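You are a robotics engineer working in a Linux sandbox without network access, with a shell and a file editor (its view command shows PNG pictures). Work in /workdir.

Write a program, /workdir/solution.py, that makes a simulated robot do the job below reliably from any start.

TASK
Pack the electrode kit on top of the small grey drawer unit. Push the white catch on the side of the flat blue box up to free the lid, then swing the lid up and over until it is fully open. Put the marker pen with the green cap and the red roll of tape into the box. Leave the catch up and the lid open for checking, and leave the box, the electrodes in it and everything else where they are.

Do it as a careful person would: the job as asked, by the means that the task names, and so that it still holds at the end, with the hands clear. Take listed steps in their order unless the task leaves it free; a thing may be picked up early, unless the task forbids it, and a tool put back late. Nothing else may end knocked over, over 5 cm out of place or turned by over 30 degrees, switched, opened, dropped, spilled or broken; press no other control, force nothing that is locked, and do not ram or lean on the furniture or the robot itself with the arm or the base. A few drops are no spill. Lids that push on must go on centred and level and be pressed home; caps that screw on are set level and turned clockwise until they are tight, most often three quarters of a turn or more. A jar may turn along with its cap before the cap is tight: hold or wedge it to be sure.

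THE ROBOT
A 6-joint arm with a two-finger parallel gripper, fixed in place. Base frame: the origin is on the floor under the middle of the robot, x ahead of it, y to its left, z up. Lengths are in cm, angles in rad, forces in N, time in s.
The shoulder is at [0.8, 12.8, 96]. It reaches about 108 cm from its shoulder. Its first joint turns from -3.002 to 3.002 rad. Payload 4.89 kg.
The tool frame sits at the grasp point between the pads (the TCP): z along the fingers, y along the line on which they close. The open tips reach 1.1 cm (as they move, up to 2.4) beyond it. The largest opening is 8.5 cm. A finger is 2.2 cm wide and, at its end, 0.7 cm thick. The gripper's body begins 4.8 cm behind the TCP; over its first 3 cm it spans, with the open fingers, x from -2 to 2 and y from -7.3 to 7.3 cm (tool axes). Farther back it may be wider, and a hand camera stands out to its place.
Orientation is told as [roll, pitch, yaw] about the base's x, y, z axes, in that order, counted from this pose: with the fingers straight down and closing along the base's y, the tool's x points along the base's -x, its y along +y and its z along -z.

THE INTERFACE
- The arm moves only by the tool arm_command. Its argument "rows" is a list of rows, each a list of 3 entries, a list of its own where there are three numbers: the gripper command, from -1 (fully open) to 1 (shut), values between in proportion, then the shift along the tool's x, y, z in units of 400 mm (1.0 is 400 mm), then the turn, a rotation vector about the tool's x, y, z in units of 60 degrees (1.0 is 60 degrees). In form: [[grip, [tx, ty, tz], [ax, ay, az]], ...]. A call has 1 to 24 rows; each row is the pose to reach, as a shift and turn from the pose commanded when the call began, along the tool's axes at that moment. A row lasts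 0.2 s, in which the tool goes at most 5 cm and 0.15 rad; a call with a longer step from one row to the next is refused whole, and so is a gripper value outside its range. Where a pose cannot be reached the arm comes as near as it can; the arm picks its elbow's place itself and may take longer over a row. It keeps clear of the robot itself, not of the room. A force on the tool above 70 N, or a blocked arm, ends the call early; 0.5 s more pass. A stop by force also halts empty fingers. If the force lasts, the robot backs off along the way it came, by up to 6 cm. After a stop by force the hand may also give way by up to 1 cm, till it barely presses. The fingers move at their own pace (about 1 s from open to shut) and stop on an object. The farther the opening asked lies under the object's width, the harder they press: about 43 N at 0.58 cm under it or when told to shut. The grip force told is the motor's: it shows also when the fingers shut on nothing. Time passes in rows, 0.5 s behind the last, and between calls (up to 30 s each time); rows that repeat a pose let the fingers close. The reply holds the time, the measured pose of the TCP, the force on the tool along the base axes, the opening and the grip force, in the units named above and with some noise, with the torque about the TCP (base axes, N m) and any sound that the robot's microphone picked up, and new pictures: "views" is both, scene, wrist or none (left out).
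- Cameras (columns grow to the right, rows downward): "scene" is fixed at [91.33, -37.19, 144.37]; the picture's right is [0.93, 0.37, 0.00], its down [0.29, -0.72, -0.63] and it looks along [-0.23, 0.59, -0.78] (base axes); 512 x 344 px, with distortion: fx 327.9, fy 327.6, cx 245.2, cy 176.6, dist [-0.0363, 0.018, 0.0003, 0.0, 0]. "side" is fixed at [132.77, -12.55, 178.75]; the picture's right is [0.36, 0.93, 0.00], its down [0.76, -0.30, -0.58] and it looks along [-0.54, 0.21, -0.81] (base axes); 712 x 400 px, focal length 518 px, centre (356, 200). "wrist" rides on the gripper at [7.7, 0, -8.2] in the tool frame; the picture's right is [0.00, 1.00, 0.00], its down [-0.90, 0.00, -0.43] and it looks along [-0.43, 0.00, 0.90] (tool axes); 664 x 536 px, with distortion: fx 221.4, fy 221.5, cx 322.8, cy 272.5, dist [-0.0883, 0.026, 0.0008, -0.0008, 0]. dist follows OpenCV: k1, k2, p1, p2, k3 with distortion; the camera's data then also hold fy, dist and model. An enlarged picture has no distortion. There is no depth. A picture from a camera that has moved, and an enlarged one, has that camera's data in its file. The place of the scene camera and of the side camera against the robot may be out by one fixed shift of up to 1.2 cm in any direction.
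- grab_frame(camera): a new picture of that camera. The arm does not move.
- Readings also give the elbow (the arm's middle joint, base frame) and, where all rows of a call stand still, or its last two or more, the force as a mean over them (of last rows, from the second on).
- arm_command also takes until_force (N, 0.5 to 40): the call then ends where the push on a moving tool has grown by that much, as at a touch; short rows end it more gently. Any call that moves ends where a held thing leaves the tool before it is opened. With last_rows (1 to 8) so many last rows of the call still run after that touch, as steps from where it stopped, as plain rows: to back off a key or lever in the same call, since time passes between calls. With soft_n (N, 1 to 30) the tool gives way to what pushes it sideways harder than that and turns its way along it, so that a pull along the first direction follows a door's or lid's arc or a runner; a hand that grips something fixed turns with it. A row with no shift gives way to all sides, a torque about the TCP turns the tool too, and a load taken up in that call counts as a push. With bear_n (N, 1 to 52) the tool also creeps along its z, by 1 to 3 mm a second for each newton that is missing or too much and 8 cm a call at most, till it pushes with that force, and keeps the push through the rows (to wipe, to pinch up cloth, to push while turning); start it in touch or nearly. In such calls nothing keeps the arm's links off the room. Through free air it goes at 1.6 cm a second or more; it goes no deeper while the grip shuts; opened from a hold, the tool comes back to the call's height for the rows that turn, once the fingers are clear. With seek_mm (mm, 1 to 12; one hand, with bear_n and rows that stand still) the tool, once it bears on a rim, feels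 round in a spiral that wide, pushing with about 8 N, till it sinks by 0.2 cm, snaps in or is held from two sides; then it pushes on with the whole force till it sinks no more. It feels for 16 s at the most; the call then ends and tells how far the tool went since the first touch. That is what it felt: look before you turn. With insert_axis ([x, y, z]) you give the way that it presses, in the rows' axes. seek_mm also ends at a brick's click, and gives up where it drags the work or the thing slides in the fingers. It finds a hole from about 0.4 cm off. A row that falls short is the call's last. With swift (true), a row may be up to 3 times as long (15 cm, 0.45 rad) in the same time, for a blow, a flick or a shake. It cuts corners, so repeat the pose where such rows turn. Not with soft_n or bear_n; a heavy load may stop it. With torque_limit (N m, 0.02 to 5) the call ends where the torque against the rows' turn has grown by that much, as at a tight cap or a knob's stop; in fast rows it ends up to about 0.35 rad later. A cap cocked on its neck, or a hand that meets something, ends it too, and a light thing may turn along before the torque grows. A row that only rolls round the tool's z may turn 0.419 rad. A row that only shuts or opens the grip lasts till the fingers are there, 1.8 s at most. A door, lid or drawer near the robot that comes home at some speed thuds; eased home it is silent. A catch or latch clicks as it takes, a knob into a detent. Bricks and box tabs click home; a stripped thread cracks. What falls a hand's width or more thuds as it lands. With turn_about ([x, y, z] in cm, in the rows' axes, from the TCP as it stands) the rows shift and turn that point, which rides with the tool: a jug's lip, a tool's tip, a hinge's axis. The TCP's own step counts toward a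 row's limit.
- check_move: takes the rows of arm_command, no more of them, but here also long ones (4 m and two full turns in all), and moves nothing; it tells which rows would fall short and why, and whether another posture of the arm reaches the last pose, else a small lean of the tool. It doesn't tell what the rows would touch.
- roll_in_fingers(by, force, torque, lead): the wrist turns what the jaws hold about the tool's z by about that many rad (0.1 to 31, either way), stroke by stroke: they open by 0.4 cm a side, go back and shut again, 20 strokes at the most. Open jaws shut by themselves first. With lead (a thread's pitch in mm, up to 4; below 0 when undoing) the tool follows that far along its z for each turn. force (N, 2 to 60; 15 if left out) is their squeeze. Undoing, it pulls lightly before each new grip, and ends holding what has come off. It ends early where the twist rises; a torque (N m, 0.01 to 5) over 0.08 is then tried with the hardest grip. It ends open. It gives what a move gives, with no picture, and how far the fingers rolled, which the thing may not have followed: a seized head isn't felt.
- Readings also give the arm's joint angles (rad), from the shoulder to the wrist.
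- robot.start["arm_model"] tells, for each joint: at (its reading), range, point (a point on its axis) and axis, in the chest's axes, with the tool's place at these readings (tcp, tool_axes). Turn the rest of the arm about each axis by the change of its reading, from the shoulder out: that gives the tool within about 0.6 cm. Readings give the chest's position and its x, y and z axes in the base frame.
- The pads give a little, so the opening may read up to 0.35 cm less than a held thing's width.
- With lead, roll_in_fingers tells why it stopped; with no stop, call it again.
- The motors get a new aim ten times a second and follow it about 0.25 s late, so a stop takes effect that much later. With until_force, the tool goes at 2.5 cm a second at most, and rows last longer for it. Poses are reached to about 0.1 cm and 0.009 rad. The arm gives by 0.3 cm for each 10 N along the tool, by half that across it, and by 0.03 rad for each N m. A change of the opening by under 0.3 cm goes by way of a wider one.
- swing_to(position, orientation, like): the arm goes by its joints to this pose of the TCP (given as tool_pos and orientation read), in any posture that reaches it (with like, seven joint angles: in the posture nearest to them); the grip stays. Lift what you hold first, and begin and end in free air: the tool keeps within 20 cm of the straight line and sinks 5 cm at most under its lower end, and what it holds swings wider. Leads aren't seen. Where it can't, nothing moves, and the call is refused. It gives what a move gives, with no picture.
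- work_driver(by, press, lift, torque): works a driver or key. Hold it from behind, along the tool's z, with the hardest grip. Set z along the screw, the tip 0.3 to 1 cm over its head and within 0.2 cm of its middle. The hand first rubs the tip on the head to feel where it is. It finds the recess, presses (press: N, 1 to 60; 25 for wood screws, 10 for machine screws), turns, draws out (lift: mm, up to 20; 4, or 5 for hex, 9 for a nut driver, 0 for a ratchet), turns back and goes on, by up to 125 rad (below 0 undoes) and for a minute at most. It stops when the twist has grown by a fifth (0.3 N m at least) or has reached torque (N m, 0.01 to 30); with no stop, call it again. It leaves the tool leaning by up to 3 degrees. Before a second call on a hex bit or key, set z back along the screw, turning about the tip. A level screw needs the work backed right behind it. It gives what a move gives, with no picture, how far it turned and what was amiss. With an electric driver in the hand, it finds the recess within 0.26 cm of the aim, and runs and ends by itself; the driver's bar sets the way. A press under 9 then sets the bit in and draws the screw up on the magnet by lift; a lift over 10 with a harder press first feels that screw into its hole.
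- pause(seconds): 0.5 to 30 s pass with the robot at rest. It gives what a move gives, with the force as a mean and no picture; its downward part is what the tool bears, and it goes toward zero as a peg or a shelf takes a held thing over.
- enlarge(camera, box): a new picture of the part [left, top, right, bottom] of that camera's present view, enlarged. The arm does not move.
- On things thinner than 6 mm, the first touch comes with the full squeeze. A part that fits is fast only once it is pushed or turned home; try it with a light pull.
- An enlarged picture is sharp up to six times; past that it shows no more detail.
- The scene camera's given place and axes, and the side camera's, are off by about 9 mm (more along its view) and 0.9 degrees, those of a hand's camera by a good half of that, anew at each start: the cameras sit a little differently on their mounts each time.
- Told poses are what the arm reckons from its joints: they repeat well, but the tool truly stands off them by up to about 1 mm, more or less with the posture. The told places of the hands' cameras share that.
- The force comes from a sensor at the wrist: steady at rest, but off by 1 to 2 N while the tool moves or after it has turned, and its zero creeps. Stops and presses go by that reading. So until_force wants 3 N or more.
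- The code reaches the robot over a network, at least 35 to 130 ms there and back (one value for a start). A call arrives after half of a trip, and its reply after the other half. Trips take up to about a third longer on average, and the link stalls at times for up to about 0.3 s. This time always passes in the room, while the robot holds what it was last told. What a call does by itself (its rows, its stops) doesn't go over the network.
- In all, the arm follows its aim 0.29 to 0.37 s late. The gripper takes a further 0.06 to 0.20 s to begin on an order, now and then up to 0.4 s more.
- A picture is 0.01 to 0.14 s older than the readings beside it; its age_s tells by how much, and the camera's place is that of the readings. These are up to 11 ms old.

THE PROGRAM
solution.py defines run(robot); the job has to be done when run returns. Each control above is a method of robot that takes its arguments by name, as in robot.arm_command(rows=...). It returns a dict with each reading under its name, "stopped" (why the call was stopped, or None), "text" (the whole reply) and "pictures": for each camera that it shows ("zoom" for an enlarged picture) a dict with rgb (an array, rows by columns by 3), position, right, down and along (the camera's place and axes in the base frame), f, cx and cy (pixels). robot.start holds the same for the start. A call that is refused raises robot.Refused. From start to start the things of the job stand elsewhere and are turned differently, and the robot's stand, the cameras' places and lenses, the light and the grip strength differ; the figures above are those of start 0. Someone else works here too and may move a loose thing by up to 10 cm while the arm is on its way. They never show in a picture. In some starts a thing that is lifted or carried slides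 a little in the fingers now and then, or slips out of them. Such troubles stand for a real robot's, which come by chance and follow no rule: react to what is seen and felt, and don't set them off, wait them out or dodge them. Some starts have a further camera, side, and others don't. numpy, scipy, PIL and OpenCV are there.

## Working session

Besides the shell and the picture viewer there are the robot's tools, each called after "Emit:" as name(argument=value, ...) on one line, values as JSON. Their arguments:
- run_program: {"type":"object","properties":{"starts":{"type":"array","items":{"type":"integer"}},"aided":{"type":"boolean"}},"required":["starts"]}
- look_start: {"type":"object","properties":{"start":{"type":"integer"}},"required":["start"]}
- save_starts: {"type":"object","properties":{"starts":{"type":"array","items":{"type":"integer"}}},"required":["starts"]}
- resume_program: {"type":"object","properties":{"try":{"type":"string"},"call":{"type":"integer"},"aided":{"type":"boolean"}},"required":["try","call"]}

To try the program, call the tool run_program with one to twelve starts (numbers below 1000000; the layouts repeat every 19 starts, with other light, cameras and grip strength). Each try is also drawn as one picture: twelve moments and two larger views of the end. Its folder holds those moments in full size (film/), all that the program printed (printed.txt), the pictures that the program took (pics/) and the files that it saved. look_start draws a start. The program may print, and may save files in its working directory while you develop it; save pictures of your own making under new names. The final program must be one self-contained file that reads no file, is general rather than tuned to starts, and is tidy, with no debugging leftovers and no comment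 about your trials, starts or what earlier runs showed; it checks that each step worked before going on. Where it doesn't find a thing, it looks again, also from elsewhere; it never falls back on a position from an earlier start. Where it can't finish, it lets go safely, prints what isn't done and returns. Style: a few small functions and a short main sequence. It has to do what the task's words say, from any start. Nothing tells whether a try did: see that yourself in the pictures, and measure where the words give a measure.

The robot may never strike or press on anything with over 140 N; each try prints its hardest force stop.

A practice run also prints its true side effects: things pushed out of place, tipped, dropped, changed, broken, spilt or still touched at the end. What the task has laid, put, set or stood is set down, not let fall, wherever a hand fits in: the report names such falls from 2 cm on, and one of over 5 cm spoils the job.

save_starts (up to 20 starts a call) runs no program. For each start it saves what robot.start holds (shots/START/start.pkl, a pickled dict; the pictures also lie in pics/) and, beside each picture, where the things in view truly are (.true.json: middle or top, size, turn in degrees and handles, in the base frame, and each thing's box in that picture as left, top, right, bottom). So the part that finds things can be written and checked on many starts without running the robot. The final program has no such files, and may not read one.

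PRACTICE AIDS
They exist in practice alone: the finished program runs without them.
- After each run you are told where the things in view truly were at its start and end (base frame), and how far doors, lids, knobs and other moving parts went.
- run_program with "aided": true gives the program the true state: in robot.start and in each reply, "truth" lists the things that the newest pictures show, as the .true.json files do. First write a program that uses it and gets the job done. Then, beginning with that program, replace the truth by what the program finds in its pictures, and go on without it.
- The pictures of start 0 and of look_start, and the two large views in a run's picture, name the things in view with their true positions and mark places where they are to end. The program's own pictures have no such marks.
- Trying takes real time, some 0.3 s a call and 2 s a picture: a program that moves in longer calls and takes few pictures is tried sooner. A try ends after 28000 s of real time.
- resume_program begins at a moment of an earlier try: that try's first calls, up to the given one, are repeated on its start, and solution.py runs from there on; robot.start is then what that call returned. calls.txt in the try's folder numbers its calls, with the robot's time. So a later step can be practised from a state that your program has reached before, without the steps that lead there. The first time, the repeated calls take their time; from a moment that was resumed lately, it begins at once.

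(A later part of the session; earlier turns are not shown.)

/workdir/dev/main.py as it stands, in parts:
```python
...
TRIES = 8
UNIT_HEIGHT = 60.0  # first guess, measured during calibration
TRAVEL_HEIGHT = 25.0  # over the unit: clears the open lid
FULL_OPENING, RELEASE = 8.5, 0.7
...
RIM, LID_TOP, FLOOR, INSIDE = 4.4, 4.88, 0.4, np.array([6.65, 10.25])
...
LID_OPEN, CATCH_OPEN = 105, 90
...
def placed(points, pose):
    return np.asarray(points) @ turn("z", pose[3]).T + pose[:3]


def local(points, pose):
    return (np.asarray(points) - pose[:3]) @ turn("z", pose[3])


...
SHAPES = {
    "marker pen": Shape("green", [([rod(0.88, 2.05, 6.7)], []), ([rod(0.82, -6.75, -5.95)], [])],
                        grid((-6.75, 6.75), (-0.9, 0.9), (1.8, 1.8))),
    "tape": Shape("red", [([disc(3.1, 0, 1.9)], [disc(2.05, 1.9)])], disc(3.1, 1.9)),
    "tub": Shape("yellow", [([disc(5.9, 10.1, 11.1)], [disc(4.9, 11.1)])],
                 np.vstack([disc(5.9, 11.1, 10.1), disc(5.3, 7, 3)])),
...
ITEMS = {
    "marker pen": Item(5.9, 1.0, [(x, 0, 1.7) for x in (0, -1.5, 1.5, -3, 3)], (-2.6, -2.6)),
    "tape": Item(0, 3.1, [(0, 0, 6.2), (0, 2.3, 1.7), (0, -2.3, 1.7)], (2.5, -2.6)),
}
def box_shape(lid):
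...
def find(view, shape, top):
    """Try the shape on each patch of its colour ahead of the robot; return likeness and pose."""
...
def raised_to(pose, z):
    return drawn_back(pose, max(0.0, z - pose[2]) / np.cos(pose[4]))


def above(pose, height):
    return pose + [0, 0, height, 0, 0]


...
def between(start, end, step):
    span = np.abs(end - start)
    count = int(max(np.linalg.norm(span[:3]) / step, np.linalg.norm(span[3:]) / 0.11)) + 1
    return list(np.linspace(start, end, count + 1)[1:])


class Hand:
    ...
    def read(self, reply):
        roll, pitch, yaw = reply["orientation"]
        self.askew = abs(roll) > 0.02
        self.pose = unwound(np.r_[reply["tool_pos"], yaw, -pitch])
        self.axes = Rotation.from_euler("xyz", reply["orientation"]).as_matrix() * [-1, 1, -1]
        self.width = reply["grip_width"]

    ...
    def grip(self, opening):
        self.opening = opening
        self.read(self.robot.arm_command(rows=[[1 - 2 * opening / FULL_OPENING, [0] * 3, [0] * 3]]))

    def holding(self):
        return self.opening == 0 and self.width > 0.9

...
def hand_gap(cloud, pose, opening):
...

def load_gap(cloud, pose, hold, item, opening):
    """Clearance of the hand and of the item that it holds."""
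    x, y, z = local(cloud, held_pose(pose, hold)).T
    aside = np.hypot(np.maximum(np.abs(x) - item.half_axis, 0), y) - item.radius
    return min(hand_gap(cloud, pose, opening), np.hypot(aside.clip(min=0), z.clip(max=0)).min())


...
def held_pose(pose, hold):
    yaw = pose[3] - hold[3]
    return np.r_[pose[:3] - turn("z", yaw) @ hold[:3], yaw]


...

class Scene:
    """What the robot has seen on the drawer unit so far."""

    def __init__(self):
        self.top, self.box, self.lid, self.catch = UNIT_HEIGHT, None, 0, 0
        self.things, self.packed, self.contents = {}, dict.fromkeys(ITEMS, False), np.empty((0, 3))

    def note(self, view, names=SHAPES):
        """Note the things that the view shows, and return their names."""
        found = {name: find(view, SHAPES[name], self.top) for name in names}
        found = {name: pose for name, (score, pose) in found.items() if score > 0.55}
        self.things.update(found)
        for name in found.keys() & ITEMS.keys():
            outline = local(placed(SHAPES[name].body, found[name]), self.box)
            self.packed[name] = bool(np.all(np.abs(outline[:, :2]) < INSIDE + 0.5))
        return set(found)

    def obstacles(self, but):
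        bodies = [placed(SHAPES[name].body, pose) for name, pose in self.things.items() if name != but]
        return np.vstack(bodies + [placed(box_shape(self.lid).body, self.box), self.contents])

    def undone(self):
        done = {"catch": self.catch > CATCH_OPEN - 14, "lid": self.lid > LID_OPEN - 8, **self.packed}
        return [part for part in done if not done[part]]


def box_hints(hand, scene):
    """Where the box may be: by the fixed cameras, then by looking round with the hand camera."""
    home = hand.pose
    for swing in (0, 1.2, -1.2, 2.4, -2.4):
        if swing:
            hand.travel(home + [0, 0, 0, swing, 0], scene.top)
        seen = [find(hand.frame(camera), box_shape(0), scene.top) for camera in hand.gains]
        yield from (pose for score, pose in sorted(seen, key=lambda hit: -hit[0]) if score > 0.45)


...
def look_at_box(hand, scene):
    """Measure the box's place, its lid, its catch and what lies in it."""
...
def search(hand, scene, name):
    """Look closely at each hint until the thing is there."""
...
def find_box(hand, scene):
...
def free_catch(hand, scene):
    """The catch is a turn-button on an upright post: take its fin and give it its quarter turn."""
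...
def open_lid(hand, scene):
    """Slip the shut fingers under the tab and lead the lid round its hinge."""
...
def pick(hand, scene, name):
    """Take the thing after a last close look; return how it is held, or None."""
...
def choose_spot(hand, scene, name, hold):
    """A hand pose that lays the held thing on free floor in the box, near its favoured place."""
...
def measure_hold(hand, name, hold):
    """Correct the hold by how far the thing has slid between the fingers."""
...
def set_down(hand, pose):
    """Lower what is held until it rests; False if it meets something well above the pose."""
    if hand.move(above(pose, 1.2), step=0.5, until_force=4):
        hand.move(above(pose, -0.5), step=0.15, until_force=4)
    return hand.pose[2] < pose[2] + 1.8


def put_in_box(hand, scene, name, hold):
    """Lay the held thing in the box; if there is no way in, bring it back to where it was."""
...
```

```bash
cd /workdir && cp dev/main.py dev/main_v3.py && python3 - <<'E'
s=open('dev/main.py').read()
def rep(a,b):
    global s
    assert s.count(a)==1,(s.count(a),a)
    s=s.replace(a,b)
rep('''def load_gap(cloud, pose, hold, item, opening):
    """Clearance of the hand and of the item that it holds."""
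    x, y, z = local(cloud, held_pose(pose, hold)).T
    aside = np.hypot(np.maximum(np.abs(x) - item.half_axis, 0), y) - item.radius
    return min(hand_gap(cloud, pose, opening), np.hypot(aside.clip(min=0), z.clip(max=0)).min())
''','''def item_gaps(cloud, thing, item):
    """Each point's distance from the item or from the space straight above it."""
    x, y, z = local(cloud, thing).T
    aside = np.hypot(np.maximum(np.abs(x) - item.half_axis, 0), y) - item.radius
    return np.hypot(aside.clip(min=0), z.clip(max=0))


def load_gap(cloud, pose, hold, item, opening):
    """Clearance of the hand and of the item that it holds."""
    return min(hand_gap(cloud, pose, opening), item_gaps(cloud, held_pose(pose, hold), item).min())
''')
a=s.index("class Scene:"); b=s.index("def box_hints(")
s=s[:a]+'''class Scene:
    """What the robot has seen on the drawer unit so far."""

    def __init__(self):
        self.top, self.box, self.lid, self.catch = UNIT_HEIGHT, None, 0, 0
        self.things, self.contents, self.fallen = {}, np.empty((0, 3)), set()

    def in_box(self, name, pose):
        outline = local(placed(SHAPES[name].body, pose), self.box)
        return np.all(np.abs(outline[:, :2]) < INSIDE + 0.5)

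    def note(self, view, names=SHAPES):
        """Note the things that the view shows, and return their names."""
        found = {name: find(view, SHAPES[name], self.top) for name in names}
        found = {name: pose for name, (score, pose) in found.items() if score > 0.55}
        for name, pose in found.items():
            self.things[name] = above(pose, FLOOR) if self.in_box(name, pose) else pose
        return set(found)

    def obstacles(self, but):
        """Points on everything but the named item."""
        bodies = [placed(SHAPES[name].body, pose) for name, pose in self.things.items() if name != but]
        contents = self.contents[item_gaps(self.contents, self.things[but], ITEMS[but]) > 0.8]
        return np.vstack(bodies + [placed(box_shape(self.lid).body, self.box), contents])

    def undone(self):
        """The parts of the job that are still to do, in their order."""
        done = {"catch": self.catch > CATCH_OPEN - 14, "lid": self.lid > LID_OPEN - 8}
        for name in ITEMS:
            done[name] = name in self.things.keys() - self.fallen and self.in_box(name, self.things[name])
        return [part for part in done if not done[part]]


'''+s[b:]
rep("    return pose + [0, 0, height, 0, 0]\n","    return np.r_[pose[:2], pose[2] + height, pose[3:]]\n")
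open('dev/main.py','w').write(s)
E
sed -n '/^def put_in_box/,$p' dev/main.py
```

```text
def put_in_box(hand, scene, name, hold):
    """Lay the held thing in the box; if there is no way in, bring it back to where it was."""
    origin = hand.pose
    for _ in range(4):
        goal = choose_spot(hand, scene, name, hold)
        if goal is None or not carry(hand, scene, name, hold, goal):
            break
        planned, hold = hold, measure_hold(hand, name, hold)
        if np.linalg.norm(hold - planned) < 0.6 and set_down(hand, goal):
            return hand.grip(hand.width + RELEASE)
    hand.grip(0)
    if hand.holding():
        carry(hand, scene, name, hold, origin)


def pack(hand, scene, name):
    if search(hand, scene, name) and not scene.packed[name]:
        hold = pick(hand, scene, name)
        if hold is not None:
            put_in_box(hand, scene, name, hold)
            x, y, _, yaw = held_pose(hand.pose, hold)
            scene.things[name] = np.array([x, y, scene.top, yaw])


def let_go(hand, scene):
    """Set down whatever is still held, and take the hand up and clear."""
    if hand.holding():
        hand.move(above(hand.pose, scene.top + 1.5 - hand.pose[2]), step=0.3, until_force=4)
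        hand.grip(hand.width + RELEASE)
    hand.move(raised_to(hand.pose, scene.top + TRAVEL_HEIGHT))


def do_job(hand, scene):
    """Look, do the first thing that is still undone, and look again."""
    tries = Counter()
    find_box(hand, scene)
    while True:
        look_at_box(hand, scene)
        waiting = [part for part in scene.undone() if tries[part] < TRIES or part not in ITEMS]
        if not waiting or tries[waiting[0]] == TRIES:
            return
        tries[waiting[0]] += 1
        if waiting[0] == "catch":
            free_catch(hand, scene)
        elif waiting[0] == "lid":
            open_lid(hand, scene)
        else:
            pack(hand, scene, waiting[0])
        let_go(hand, scene)


def run(robot):
    hand, scene = Hand(robot), Scene()
    try:
        do_job(hand, scene)
    except (Unfinished, robot.Refused) as trouble:
        print(f"Stopped: {trouble}.")
        let_go(hand, scene)
    for part in scene.undone():
        print(f"Not done: the {part} is not {'in the box' if part in ITEMS else 'open'}.")
    if not scene.undone():
        print("Done: the catch and the lid are open, and the marker pen and the tape are in the box.")
```

```bash
cd /workdir && python3 - <<'E'
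s=open('dev/main.py').read()
def rep(a,b):
    global s
    assert s.count(a)==1,(s.count(a),a)
    s=s.replace(a,b)
a=s.index("class Scene:"); b=s.index("def box_hints(")
s=s[:a]+'''class Scene:
    """What the robot has seen on the drawer unit so far."""

    def __init__(self):
        self.top, self.box, self.lid, self.catch = UNIT_HEIGHT, None, 0, 0
        self.things, self.contents = {}, np.empty((0, 3))
        self.in_box, self.fallen = dict.fromkeys(SHAPES, False), set()

    def note(self, view, names=SHAPES):
        """Note the things that the view shows, and return their names."""
        found = {name: find(view, SHAPES[name], self.top) for name in names}
        found = {name: pose for name, (score, pose) in found.items() if score > 0.55}
        for name, pose in found.items():
            outline = local(placed(SHAPES[name].body, pose), self.box)
            self.in_box[name] = np.all(np.abs(outline[:, :2]) < INSIDE + 0.5)
            self.things[name] = above(pose, FLOOR if self.in_box[name] else 0)
        return set(found)

    def obstacles(self, but):
        """Points on everything but the named item."""
        others = [placed(SHAPES[name].body, self.things[name]) for name in self.things if name != but]
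        contents = self.contents[item_gaps(self.contents, self.things[but], ITEMS[but]) > 0.8]
        return np.vstack(others + [placed(box_shape(self.lid).body, self.box), contents])

    def undone(self):
        """The parts of the job that are still to do, in their order."""
        done = {"catch": self.catch > CATCH_OPEN - 14, "lid": self.lid > LID_OPEN - 8}
        done.update({name: self.in_box[name] and name not in self.fallen for name in ITEMS})
        return [part for part in done if not done[part]]


'''+s[b:]
a=s.index("def put_in_box(")
s=s[:a]+'''def put_in_box(hand, scene, name, hold):
    """Lay the held thing in the box; if there is no way in, bring it back to where it was."""
    origin = hand.pose
    for _ in range(4):
        goal = choose_spot(hand, scene, name, hold)
        if goal is None or not carry(hand, scene, name, hold, goal):
            break
        planned, hold = hold, measure_hold(hand, name, hold)
        if np.linalg.norm(hold - planned) < 0.6 and set_down(hand, goal) and hand.holding():
            return hand.grip(hand.width + RELEASE)
    hand.grip(0)
    if hand.holding():
        carry(hand, scene, name, hold, origin)
    else:
        scene.fallen.add(name)


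def pack(hand, scene, name):
    """One try at packing a thing; one that fell into the box is laid down afresh."""
    scene.fallen.discard(name)
    hold = pick(hand, scene, name) if search(hand, scene, name) else None
    if hold is not None:
        put_in_box(hand, scene, name, hold)
        x, y, _, yaw = held_pose(hand.pose, hold)
        scene.things[name], scene.in_box[name] = np.array([x, y, scene.top, yaw]), False


def let_go(hand, scene):
    """Set down whatever is still held, and take the hand up and clear."""
    if hand.holding():
        hand.move(above(hand.pose, scene.top + 1.5 - hand.pose[2]), step=0.3, until_force=4)
        hand.grip(hand.width + RELEASE)
    hand.move(raised_to(hand.pose, scene.top + TRAVEL_HEIGHT))


def next_part(scene, tries):
    """The first undone part that has tries left; nothing is packed unless the box is open."""
    for part in scene.undone():
        if tries[part] < TRIES:
            return part
        if part not in ITEMS:
            break
    return None


def do_job(hand, scene):
    """Look, do the first thing that is still undone, and look again to see that it worked."""
    tries = Counter()
    find_box(hand, scene)
    look_at_box(hand, scene)
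    while part := next_part(scene, tries):
        tries[part] += 1
        if part == "catch":
            free_catch(hand, scene)
        elif part == "lid":
            open_lid(hand, scene)
        else:
            pack(hand, scene, part)
        let_go(hand, scene)
        look_at_box(hand, scene)


def run(robot):
    hand, scene = Hand(robot), Scene()
    try:
        do_job(hand, scene)
    except (Unfinished, robot.Refused) as trouble:
        print(f"Stopped: {trouble}.")
        let_go(hand, scene)
    for part in scene.undone():
        print(f"Not done: the {part} is not {'in the box' if part in ITEMS else 'open'}.")
    if not scene.undone():
        print("Done: the catch and the lid are open, and the marker pen and the tape are in the box.")
'''
open('dev/main.py','w').write(s)
E
cat > dev/drop.py <<'E'


# ---- development: let the things go over the inside of the box, to practise the recovery
import os as _os
_rng=np.random.default_rng(int.from_bytes(_os.urandom(4),'big'))
_DROP={'marker pen':_rng.uniform(0,1.5),'tape':_rng.uniform(0,4)}
_carry0=carry
def carry(hand, scene, name, hold, goal):
    if name in _DROP:
        d=_DROP.pop(name); real=hand.move
        def move(*route, **k):
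            del hand.move
            legs=[(i,p) for i,leg in enumerate(zip(route,route[1:])) for p in between(*leg,0.3)]
            i,p=next((i,p) for i,p in legs if np.hypot(*(p-goal)[:2])<d+0.2)
            real(*route[:i+1],p,step=2.0); hand.grip(min(8.5,hand.width+1.5)); hand.grip(0)
            _TXT.append(f'DROP {name} d={d:.1f}')
            return False
        hand.move=move
    return _carry0(hand, scene, name, hold, goal)
E
cat dev/main.py dev/drop.py dev/shim.py > solution.py && python3 -c "import solution,sys; print(sys.version)"
```

```text
3.13.15 (main, Aug  5 2026, 12:25:43) [GCC 15.3.0]
```

Emit:
run_program(starts=[7,10,15,16], aided=true)

```text
start 7: the program ran to its end; ended at 204 s after 98 calls; force stops 0; side effects: insulating tape was dropped, not set down; insulating tape was let fall 6 cm into its place; picture: runs/017_start7/film.png
truly, at the start (base frame, cm): electrode box catch middle [73.1, 11.0, 65.6], turned to -0.0 degrees (shut 0.0, open 90.0); electrode box lid middle [81.8, 15.8, 64.6], turned to -0.0 degrees (shut 0.0, open 105.0); marker pen middle [62.5, 4.1, 60.9], turned 104.0 degrees; electrode box middle [81.5, 15.2, 62.5], turned 160.0 degrees; insulating tape middle [92.3, -11.5, 60.9], turned 2.0 degrees
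truly, at the end (base frame, cm): electrode box catch middle [72.9, 11.4, 65.6], turned to 88.5 degrees (shut 0.0, open 90.0); electrode box lid middle [85.1, 25.1, 71.4], turned to 105.0 degrees (shut 0.0, open 105.0); marker pen middle [82.4, 10.4, 61.4], turned 162.0 degrees; electrode box middle [81.6, 15.6, 62.5], turned 160.0 degrees; insulating tape middle [85.2, 17.7, 61.3], turned 40.0 degrees; lid middle [97.0, -0.6, 70.6], turned -45.0 degrees; snap electrode middle [76.0, 18.3, 60.8], turned 160.0 degrees; snap electrode middle [75.1, 15.3, 60.8], turned 160.0 degrees; snap electrode middle [76.9, 21.3, 60.8], turned 160.0 degrees; snap electrode middle [73.2, 16.8, 60.8], turned 160.0 degrees; snap electrode middle [74.1, 19.8, 60.8], turned 160.0 degrees; snap electrode middle [75.0, 22.7, 60.8], turned 160.0 degrees; washing soda tub middle [97.0, -0.6, 65.4], turned -45.0 degrees; stapler arm middle [104.0, 23.4, 64.1], turned to -0.0 degrees (shut 0.0, open 9.0); stapler middle [104.1, 23.5, 61.6], turned -135.0 degrees; top drawer unit drawer middle [85.0, 4.4, 50.3], slid to 0.0 (shut 0.0, open 45.5)
truly, parts that move: electrode box catch turns from 0 (shut) to 90 (open) degrees: -0 at the start, -0 to 88.5 on the way, 88.5 at the end; electrode box lid turns from 0 (shut) to 105 (open) degrees: -0 at the start, -0 to 105 on the way, 105 at the end; stapler arm turns from 0 (shut) to 9 (open) degrees: -0 at the start, -0 to -0 on the way, -0 at the end; top drawer unit drawer slides from 0 (shut) to 455 (open) mm: 0 at the start, 0 to 0 on the way, 0 at the end; middle drawer unit drawer slides from 0 (shut) to 455 (open) mm: 0 at the start, 0 to 0 on the way, 0 at the end; left supply cupboard door turns from 0 (shut) to 108 (open) degrees: 0 at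 the start, 0 to 0 on the way, 0 at the end
Done: the catch and the lid are open, and the marker pen and the tape are in the box.

start 10: the program ran to its end; ended at 217 s after 109 calls; force stops 0; side effects: insulating tape was dropped, not set down; insulating tape was let fall 9 cm into its place; picture: runs/017_start10/film.png
truly, at the start (base frame, cm): electrode box catch middle [56.5, -45.9, 65.6], turned to -0.0 degrees (shut 0.0, open 90.0); electrode box lid middle [57.2, -55.8, 64.6], turned to -0.0 degrees (shut 0.0, open 105.0); marker pen middle [48.4, -37.1, 60.9], turned -84.0 degrees; electrode box middle [56.7, -55.3, 62.5], turned 45.0 degrees; insulating tape middle [48.3, -80.5, 60.9], turned 152.0 degrees; lid middle [43.1, -70.0, 70.6], turned -135.0 degrees
truly, at the end (base frame, cm): electrode box catch middle [56.8, -46.1, 65.6], turned to 88.8 degrees (shut 0.0, open 90.0); electrode box lid middle [64.2, -62.9, 71.4], turned to 105.0 degrees (shut 0.0, open 105.0); marker pen middle [52.9, -55.3, 61.2], turned -134.0 degrees; electrode box middle [57.0, -55.8, 62.5], turned 45.0 degrees; insulating tape middle [57.3, -60.0, 61.3], turned 130.0 degrees; lid middle [43.1, -70.0, 70.6], turned -135.0 degrees; snap electrode middle [61.8, -51.7, 60.8], turned 45.0 degrees; snap electrode middle [59.5, -49.7, 60.8], turned 45.0 degrees; snap electrode middle [64.2, -53.8, 60.8], turned 45.0 degrees; snap electrode middle [61.6, -48.6, 60.8], turned 46.0 degrees; snap electrode middle [63.9, -50.6, 60.8], turned 45.0 degrees; snap electrode middle [66.3, -52.6, 60.8], turned 45.0 degrees; washing soda tub middle [43.1, -70.0, 65.4], turned -135.0 degrees; stapler arm middle [67.1, -77.0, 64.1], turned to -0.0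 degrees (shut 0.0, open 9.0); stapler middle [67.2, -77.1, 61.6], turned 135.0 degrees; top drawer unit drawer middle [46.9, -56.8, 50.3], slid to 0.0 (shut 0.0, open 45.5)
truly, parts that move: electrode box catch turns from 0 (shut) to 90 (open) degrees: -0 at the start, -0 to 88.8 on the way, 88.8 at the end; electrode box lid turns from 0 (shut) to 105 (open) degrees: -0 at the start, -0 to 105 on the way, 105 at the end; stapler arm turns from 0 (shut) to 9 (open) degrees: -0 at the start, -0 to -0 on the way, -0 at the end; top drawer unit drawer slides from 0 (shut) to 455 (open) mm: 0 at the start, 0 to 0 on the way, 0 at the end; middle drawer unit drawer slides from 0 (shut) to 455 (open) mm: 0 at the start, 0 to 0 on the way, 0 at the end
Done: the catch and the lid are open, and the marker pen and the tape are in the box.

start 15: the program ran to its end; ended at 171 s after 85 calls; force stops 0; side effects: marker was dropped, not set down; insulating tape was dropped, not set down; marker pen was let fall 5 cm into its place; insulating tape was let fall 9 cm into its place; picture: runs/017_start15/film.png
truly, at the start (base frame, cm): electrode box catch middle [67.7, 19.6, 65.6], turned to -0.0 degrees (shut 0.0, open 90.0); electrode box lid middle [77.6, 19.0, 64.6], turned to -0.0 degrees (shut 0.0, open 105.0); marker pen middle [74.6, -0.8, 60.9], turned -50.0 degrees; electrode box middle [77.1, 18.5, 62.5], turned 127.0 degrees; insulating tape middle [85.1, -12.0, 60.9], turned -12.0 degrees
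truly, at the end (base frame, cm): electrode box catch middle [68.0, 19.9, 65.6], turned to 87.9 degrees (shut 0.0, open 90.0); electrode box lid middle [85.6, 25.1, 71.4], turned to 105.0 degrees (shut 0.0, open 105.0); marker pen middle [76.3, 15.1, 61.3], turned -51.0 degrees; electrode box middle [77.7, 18.9, 62.5], turned 128.0 degrees; insulating tape middle [81.8, 18.9, 61.3], turned 57.0 degrees; lid middle [90.4, 2.2, 70.6], turned -45.0 degrees; snap electrode middle [74.3, 24.1, 60.8], turned 128.0 degrees; snap electrode middle [72.0, 22.1, 60.8], turned 128.0 degrees; snap electrode middle [76.7, 26.2, 60.8], turned 128.0 degrees; snap electrode middle [71.1, 24.3, 60.8], turned 128.0 degrees; snap electrode middle [73.5, 26.4, 60.8], turned 128.0 degrees; snap electrode middle [75.8, 28.4, 60.8], turned 128.0 degrees; washing soda tub middle [90.4, 2.2, 65.4], turned -45.0 degrees; stapler arm middle [97.4, 26.1, 64.1], turned to -0.0 degrees (shut 0.0, open 9.0); stapler middle [97.5, 26.2, 61.6], turned -135.0 degrees; top drawer unit drawer middle [85.0, 11.5, 50.3], slid to 0.0 (shut 0.0, open 45.5)
truly, parts that move: electrode box catch turns from 0 (shut) to 90 (open) degrees: -0 at the start, -0 to 87.9 on the way, 87.9 at the end; electrode box lid turns from 0 (shut) to 105 (open) degrees: -0 at the start, -0 to 105 on the way, 105 at the end; stapler arm turns from 0 (shut) to 9 (open) degrees: -0 at the start, -0 to -0 on the way, -0 at the end; top drawer unit drawer slides from 0 (shut) to 455 (open) mm: 0 at the start, 0 to 0 on the way, 0 at the end; middle drawer unit drawer slides from 0 (shut) to 455 (open) mm: 0 at the start, 0 to 0 on the way, 0 at the end; left supply cupboard door turns from 0 (shut) to 108 (open) degrees: 0 at the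 start, 0 to 0 on the way, 0 at the end
Done: the catch and the lid are open, and the marker pen and the tape are in the box.

start 16: the program ran to its end; ended at 188 s after 97 calls; force stops 0; side effects: marker was dropped, not set down; marker pen was let fall 7 cm into its place; picture: runs/017_start16/film.png
truly, at the start (base frame, cm): electrode box catch middle [67.9, 14.0, 65.6], turned to -0.0 degrees (shut 0.0, open 90.0); electrode box lid middle [77.8, 14.7, 64.6], turned to -0.0 degrees (shut 0.0, open 105.0); marker pen middle [65.1, 6.0, 60.9], turned -38.0 degrees; electrode box middle [77.3, 14.2, 62.5], turned 135.0 degrees; insulating tape middle [85.0, -10.2, 60.9], turned 50.0 degrees
truly, at the end (base frame, cm): electrode box catch middle [68.3, 14.3, 65.6], turned to 88.5 degrees (shut 0.0, open 90.0); electrode box lid middle [85.0, 21.9, 71.4], turned to 105.0 degrees (shut 0.0, open 105.0); marker pen middle [77.5, 10.5, 61.2], turned -45.0 degrees; electrode box middle [78.0, 14.7, 62.5], turned 136.0 degrees; insulating tape middle [81.9, 14.9, 61.3], turned 82.0 degrees; lid middle [92.0, 0.6, 70.6], turned -45.0 degrees; snap electrode middle [73.9, 19.4, 60.8], turned 136.0 degrees; snap electrode middle [71.9, 17.0, 60.8], turned 136.0 degrees; snap electrode middle [75.9, 21.8, 60.8], turned 136.0 degrees; snap electrode middle [70.7, 19.1, 60.8], turned 136.0 degrees; snap electrode middle [72.7, 21.5, 60.8], turned 136.0 degrees; snap electrode middle [74.8, 23.9, 60.8], turned 136.0 degrees; washing soda tub middle [92.0, 0.6, 65.4], turned -45.0 degrees; stapler arm middle [99.0, 24.6, 64.1], turned to -0.0 degrees (shut 0.0, open 9.0); stapler middle [99.1, 24.7, 61.6], turned -135.0 degrees; top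 drawer unit drawer middle [88.6, 8.0, 50.3], slid to 0.0 (shut 0.0, open 45.5)
truly, parts that move: electrode box catch turns from 0 (shut) to 90 (open) degrees: -0 at the start, -0 to 88.5 on the way, 88.5 at the end; electrode box lid turns from 0 (shut) to 105 (open) degrees: -0 at the start, -0 to 105 on the way, 105 at the end; stapler arm turns from 0 (shut) to 9 (open) degrees: -0 at the start, -0 to -0 on the way, -0 at the end; top drawer unit drawer slides from 0 (shut) to 455 (open) mm: 0 at the start, 0 to 0 on the way, 0 at the end; middle drawer unit drawer slides from 0 (shut) to 455 (open) mm: 0 at the start, 0 to 0 on the way, 0 at the end; left supply cupboard door turns from 0 (shut) to 108 (open) degrees: 0 at the start, 0 to 0 on the way, 0 at the end
Done: the catch and the lid are open, and the marker pen and the tape are in the box.
```

```bash
cd /workdir && for s in 7 10 15 16; do echo == $s; grep "TRUTH marker\|TRUTH insul\|^pick\|^choose_hold\|DROP\|^search\|^set_down" runs/017_start$s/log.txt | cut -c1-100 | sed 's/ [0-9.]*s$//' | grep -B1 -A4 DROP; done
```

```text
== 7
      TRUTH marker pen [82.5, 12.6, 61.3] 157.0 0
DROP marker pen d=1.0
search ['marker pen'] True
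choose_hold ['marker pen'] [[0.0, 0.0, 2.69, 3.14, 0.0], 1.7, -1.0]
      TRUTH marker pen [82.5, 12.5, 61.3] 157.0 1
pick ['marker pen'] [0.0, 0.0, 2.69, 3.14, 0.0]
--
      TRUTH insulating tape [82.8, 16.3, 61.3] 20.0 0
DROP tape d=2.5
search ['tape'] True
choose_hold ['tape'] [[0.0, 0.0, 2.12, 0.87, 0.0], 6.2, 1.6]
      TRUTH insulating tape [82.8, 16.3, 61.4] 20.0 0
pick ['tape'] [0.0, 0.0, 2.12, 0.87, 0.0]
== 10
      TRUTH marker pen [53.5, -56.6, 61.4] -119.0 36
DROP marker pen d=0.8
search ['marker pen'] True
choose_hold ['marker pen'] [[3.0, 0.0, 2.69, 0.0, 0.0], 1.7, 1.6]
      TRUTH marker pen [53.5, -56.6, 61.4] -120.0 37
pick ['marker pen'] [3.0, 0.0, 2.69, 0.0, 0.0]
--
      TRUTH insulating tape [57.0, -55.7, 62.2] 171.0 163
DROP tape d=3.3
search ['tape'] True
choose_hold ['tape'] [[-0.51, -2.26, 2.81, 5.93, -0.12], 1.7, 1.6]
      TRUTH insulating tape [57.1, -55.8, 62.2] 171.0 164
      TRUTH insulating tape [57.5, -56.0, 62.1] 165.0 165
== 15
      TRUTH marker pen [76.3, 15.1, 61.3] -51.0 0
DROP marker pen d=1.5
search ['marker pen'] True
choose_hold ['marker pen'] None
pick ['marker pen'] None
search ['tape'] True
--
      TRUTH insulating tape [82.3, 15.9, 61.3] 47.0 0
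DROP tape d=2.8
search ['tape'] True
choose_hold ['tape'] [[-1.99, -1.15, 2.69, 2.09, 0.0], 1.7, 1.6]
      TRUTH insulating tape [82.4, 16.0, 61.4] 50.0 0
pick ['tape'] [-1.99, -1.15, 2.69, 2.09, 0.0]
== 16
      TRUTH marker pen [77.7, 11.2, 61.3] -40.0 18
DROP marker pen d=0.8
search ['marker pen'] True
choose_hold ['marker pen'] [[0.0, 0.0, 2.69, 0.0, 0.0], 1.7, -1.0]
      TRUTH marker pen [77.7, 11.1, 61.3] -41.0 17
pick ['marker pen'] [0.0, 0.0, 2.69, 0.0, 0.0]
--
      TRUTH insulating tape [79.8, 13.4, 62.1] 80.0 15
DROP tape d=2.4
search ['tape'] True
choose_hold ['tape'] [[0.0, 0.0, 2.12, 0.52, 0.0], 6.2, 1.6]
      TRUTH insulating tape [79.9, 13.4, 62.1] 80.0 15
pick ['tape'] [0.0, 0.0, 2.12, 0.52, 0.0]
```

```bash
cd /workdir && grep "TRUTH marker\|TRUTH insul\|^pick\|DROP\|^set_down\|^choose_spot" runs/017_start7/log.txt | cut -c1-80 | sed 's/ [0-9.]*s$//' | sed -n 6,32p; python3 -m pyflakes dev/main.py 2>&1 | head; awk 'length>100{print FILENAME": "FNR": "length}' dev/main.py | wc -l
```

```text
      TRUTH marker pen [82.5, 12.5, 61.3] 157.0 1
pick ['marker pen'] [0.0, 0.0, 2.69, 3.14, 0.0]
choose_spot ['marker pen'] [83.36, 12.9, 63.09, -0.35, 0.0]
      TRUTH marker pen [83.2, 13.1, 66.0] 160.0 1
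      TRUTH marker pen [83.2, 13.1, 62.5] 160.0 1
      TRUTH marker pen [83.2, 13.1, 61.3] 160.0 1
set_down [] True
pick ['tape'] [-0.11, 0.19, 2.24, 5.24, 0.12]
choose_spot ['tape'] [84.95, 17.58, 62.64, 0.7, 0.12]
      TRUTH insulating tape [82.8, 16.7, 69.5] 18.0 0
      TRUTH insulating tape [82.8, 16.6, 69.5] 18.0 1
      TRUTH marker pen [82.4, 10.4, 61.4] 163.0 123
      TRUTH insulating tape [82.8, 16.3, 61.3] 20.0 0
DROP tape d=2.5
      TRUTH insulating tape [82.8, 16.3, 61.4] 20.0 0
pick ['tape'] [0.0, 0.0, 2.12, 0.87, 0.0]
choose_spot ['tape'] [85.11, 17.77, 62.52, 1.22, 0.0]
      TRUTH insulating tape [85.1, 17.7, 66.0] 40.0 0
      TRUTH insulating tape [85.1, 17.7, 62.5] 40.0 0
      TRUTH insulating tape [85.2, 17.7, 61.4] 40.0 0
set_down [] True
      TRUTH marker pen [82.4, 10.4, 61.4] 162.0 123
      TRUTH insulating tape [85.2, 17.7, 61.3] 40.0 0
python3.13: No module named pyflakes
14
```

```bash
cd /workdir && awk 'length>100{print FNR": "$0}' dev/main.py; python3 - <<'E'
import ast,re
s=open('/workdir/dev/main.py').read(); t=ast.parse(s)
names=set()
for n in ast.walk(t):
    if isinstance(n,(ast.FunctionDef,ast.ClassDef)): names.add(n.name)
    if isinstance(n,ast.Name) and isinstance(n.ctx,ast.Store): names.add(n.id)
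    if isinstance(n,ast.alias): names.add(n.asname or n.name)
    if isinstance(n,ast.Attribute) and isinstance(n.ctx,ast.Store): names.add(n.attr)
print('once:',[n for n in names if len(re.findall(r'\b'+n+r'\b',s))==1])
print('long:',sorted(((n.end_lineno-n.lineno+1,n.name) for n in ast.walk(t) if isinstance(n,ast.FunctionDef)),reverse=True)[:8])
E
sed -n '/^def choose_hold/,/^def put_in_box/p' dev/main.py
```

```text
100:     lid_parts = [prism(6.9, 10.5, 1.3, RIM, LID_TOP), prism(0.8, 3, 0.1, RIM, LID_TOP) - [7.7, 0, 0]]
183:         best = minimize(lambda step: -likeness(view, mask, shape, start + step @ moves), np.zeros(3),
185:                         options={"initial_simplex": 0.5 * np.eye(4, 3), "xatol": 0.01, "fatol": 1e-3})
337:         half = self.first_view.lens[0, 0] * radius / np.linalg.norm(point - self.first_view.position)
363:     ends = [drawn_back(pose, 15)[:3], middle + 0.3 * (middle - outer), inner + 0.25 * (inner - middle),
433:         others = [placed(SHAPES[name].body, self.things[name]) for name in self.things if name != but]
552:         corner = HINGE + radius * np.array([-np.cos(np.radians(angle)), 0, np.sin(np.radians(angle))])
579:         choice = roomiest(options, lambda hold, width: hand_gap(cloud, hand_pose(thing, hold), width + play), 1.5)
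605:         if abs(hand.width - width) < 0.5 and np.linalg.norm(measure_hold(hand, name, hold) - hold) < 1:
619:             cost = 0.2 * np.hypot(x - item.spot[0], y - item.spot[1]) + 0.05 * abs(pose[3] - hand.pose[3])
621:     choice = roomiest(options, lambda pose: load_gap(cloud, pose, hold, item, hand.width + RELEASE), 0.4)
626:     """Ways to a pose over the goal, straight or round an end of the lid; the low and short first."""
633:     for height, via in sorted(product((6, 8.5, 13, 17, TRAVEL_HEIGHT - 2), [[]] + detours), key=effort):
741:         print("Done: the catch and the lid are open, and the marker pen and the tape are in the box.")
once: []
long: [(24, 'pick'), (24, 'calibrate'), (18, 'look_at_box'), (18, 'choose_hold'), (15, 'put_in_box'), (15, 'likeness'), (15, 'do_job'), (14, 'open_lid')]
def choose_hold(scene, name):
    """The reachable grip with the most room, near upright, with the wrist toward the box."""
    item, thing, options = ITEMS[name], scene.things[name], []
    yaws = np.radians(range(0, 360, 180 if item.half_axis else 10))
    for (x, y, width), yaw, lean in product(item.grips, yaws, LEANS):
        tips = np.r_[turn("z", yaw) @ [x, y, 0.3 + 1.1 * abs(np.sin(lean))], yaw, lean]
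        hold = drawn_back(tips, tip_length(width))
        pose = hand_pose(thing, hold)
        if reachable(pose) and reachable(drawn_back(pose, TRAVEL_HEIGHT)):
            wrist = np.linalg.norm(wrist_joints(pose)[2, :2] - scene.box[:2])
            cost = 2.5 * abs(lean - 0.03) + 0.4 * np.hypot(x, y) + 0.1 * abs(wrist_roll(pose))
            options.append((cost + 0.05 * wrist, (hold, width)))
    cloud = scene.obstacles(name)
    for play in PLAYS:
        choice = roomiest(options, lambda hold, width: hand_gap(cloud, hand_pose(thing, hold), width + play), 1.5)
        if choice:
            return (*choice, play)
    return None


def pick(hand, scene, name):
    """Take the thing after a last close look; return how it is held, or None."""
    choice, planned = choose_hold(scene, name), scene.things[name]
    if choice is None:
        return None
    hold, width, play = choice
    hand.opening = FULL_OPENING
    hand.travel(drawn_back(hand_pose(planned, hold), 12), scene.top)
    if name not in scene.note(hand.zoom(planned[:3], 11), [name]):
        return None
    if not ITEMS[name].half_axis:
        scene.things[name][3] = planned[3]
    pose = hand_pose(scene.things[name], hold)
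    if np.any(np.abs(pose - hand_pose(planned, hold)) > [2, 2, 2, 0.3, 1]) \
            or hand_gap(scene.obstacles(name), pose, width + play - 0.3) < 0.1:
        return None
    opening = width + max(play, RELEASE)
    hand.grip(opening)
    if hand.move(drawn_back(pose, 6)) and hand.move(pose, step=0.5, until_force=6):
        hand.grip(0)
        if abs(hand.width - width) < 0.5 and np.linalg.norm(measure_hold(hand, name, hold) - hold) < 1:
            return hold
        hand.grip(opening)
    return None


def choose_spot(hand, scene, name, hold):
    """A hand pose that lays the held thing on free floor in the box, near its favoured place."""
    item, cloud, options = ITEMS[name], scene.obstacles(name), []
    yaws = np.radians([90, -90]) if item.half_axis else np.radians(range(0, 360, 30)) - hold[3]
    for (x, y), yaw in product(item.spot + grid((-6, 6), (-4, 4)), yaws):
        spot = np.array([x, y, FLOOR, yaw])
        if np.all(np.abs(placed(SHAPES[name].body, spot)[:, :2]) < INSIDE):
            pose = hand_pose(np.r_[placed(spot[:3], scene.box), scene.box[3] + yaw], hold)
            cost = 0.2 * np.hypot(x - item.spot[0], y - item.spot[1]) + 0.05 * abs(pose[3] - hand.pose[3])
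            options += [(cost, (pose,))] if reachable(pose) else []
    choice = roomiest(options, lambda pose: load_gap(cloud, pose, hold, item, hand.width + RELEASE), 0.4)
    return choice and choice[0]


def routes(hand, scene, hold, goal):
    """Ways to a pose over the goal, straight or round an end of the lid; the low and short first."""
    def effort(way):
        height, via = way
        return 3.5 * height + np.hypot(*np.diff([hand.pose[:2], *via, goal[:2]], axis=0).T).sum()

    detours = [placed([(x, y, 0) for x in xs], scene.box)[:, :2]
               for xs in ((-4,), (2,), (10, 2), (16, 2)) for y in np.arange(-23.5, 24, 2.5)]
    for height, via in sorted(product((6, 8.5, 13, 17, TRAVEL_HEIGHT - 2), [[]] + detours), key=effort):
        level = scene.top + hold[2] + height
        start, end = unwound(raised_to(hand.pose, level)), above(goal, level - goal[2])
        for like in (end, start):
            yield start, *(np.r_[corner, like[2:]] for corner in via), end


def carry(hand, scene, name, hold, goal):
    """Bring the held thing just over the goal by the first route that keeps clear of everything."""
    cloud = scene.obstacles(name)
    for route in routes(hand, scene, hold, goal):
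        poses = [pose for leg in zip(route, route[1:]) for pose in between(*leg, 1.5)]
        if all(overreach(pose) < 0.3 and load_gap(cloud, pose, hold, ITEMS[name], hand.width) > 1.2
               for pose in poses[2:-2]):
            return hand.move(*route, above(goal, RIM + 0.3), step=2.0) and hand.holding()
    return False


def measure_hold(hand, name, hold):
    """Correct the hold by how far the thing has slid between the fingers."""
    expected = held_pose(hand.pose, hold)
    along = np.r_[np.cos(hand.pose[3]), np.sin(hand.pose[3]), 0, 0]
    view = hand.zoom(expected[:3], 8)
    mask = view.mask(SHAPES[name].colour)
    score, slide = max((likeness(view, mask, SHAPES[name], expected + slide * along), slide)
                       for slide in np.arange(-6, 6, 0.1))
    return hold - np.r_[slide * along[:3] @ turn("z", expected[3]), 0, 0] if score > 0.2 else hold


def set_down(hand, pose):
    """Lower what is held until it rests; False if it meets something well above the pose."""
    if hand.move(above(pose, 1.2), step=0.5, until_force=4):
        hand.move(above(pose, -0.5), step=0.15, until_force=4)
    return hand.pose[2] < pose[2] + 1.8


def put_in_box(hand, scene, name, hold):
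```

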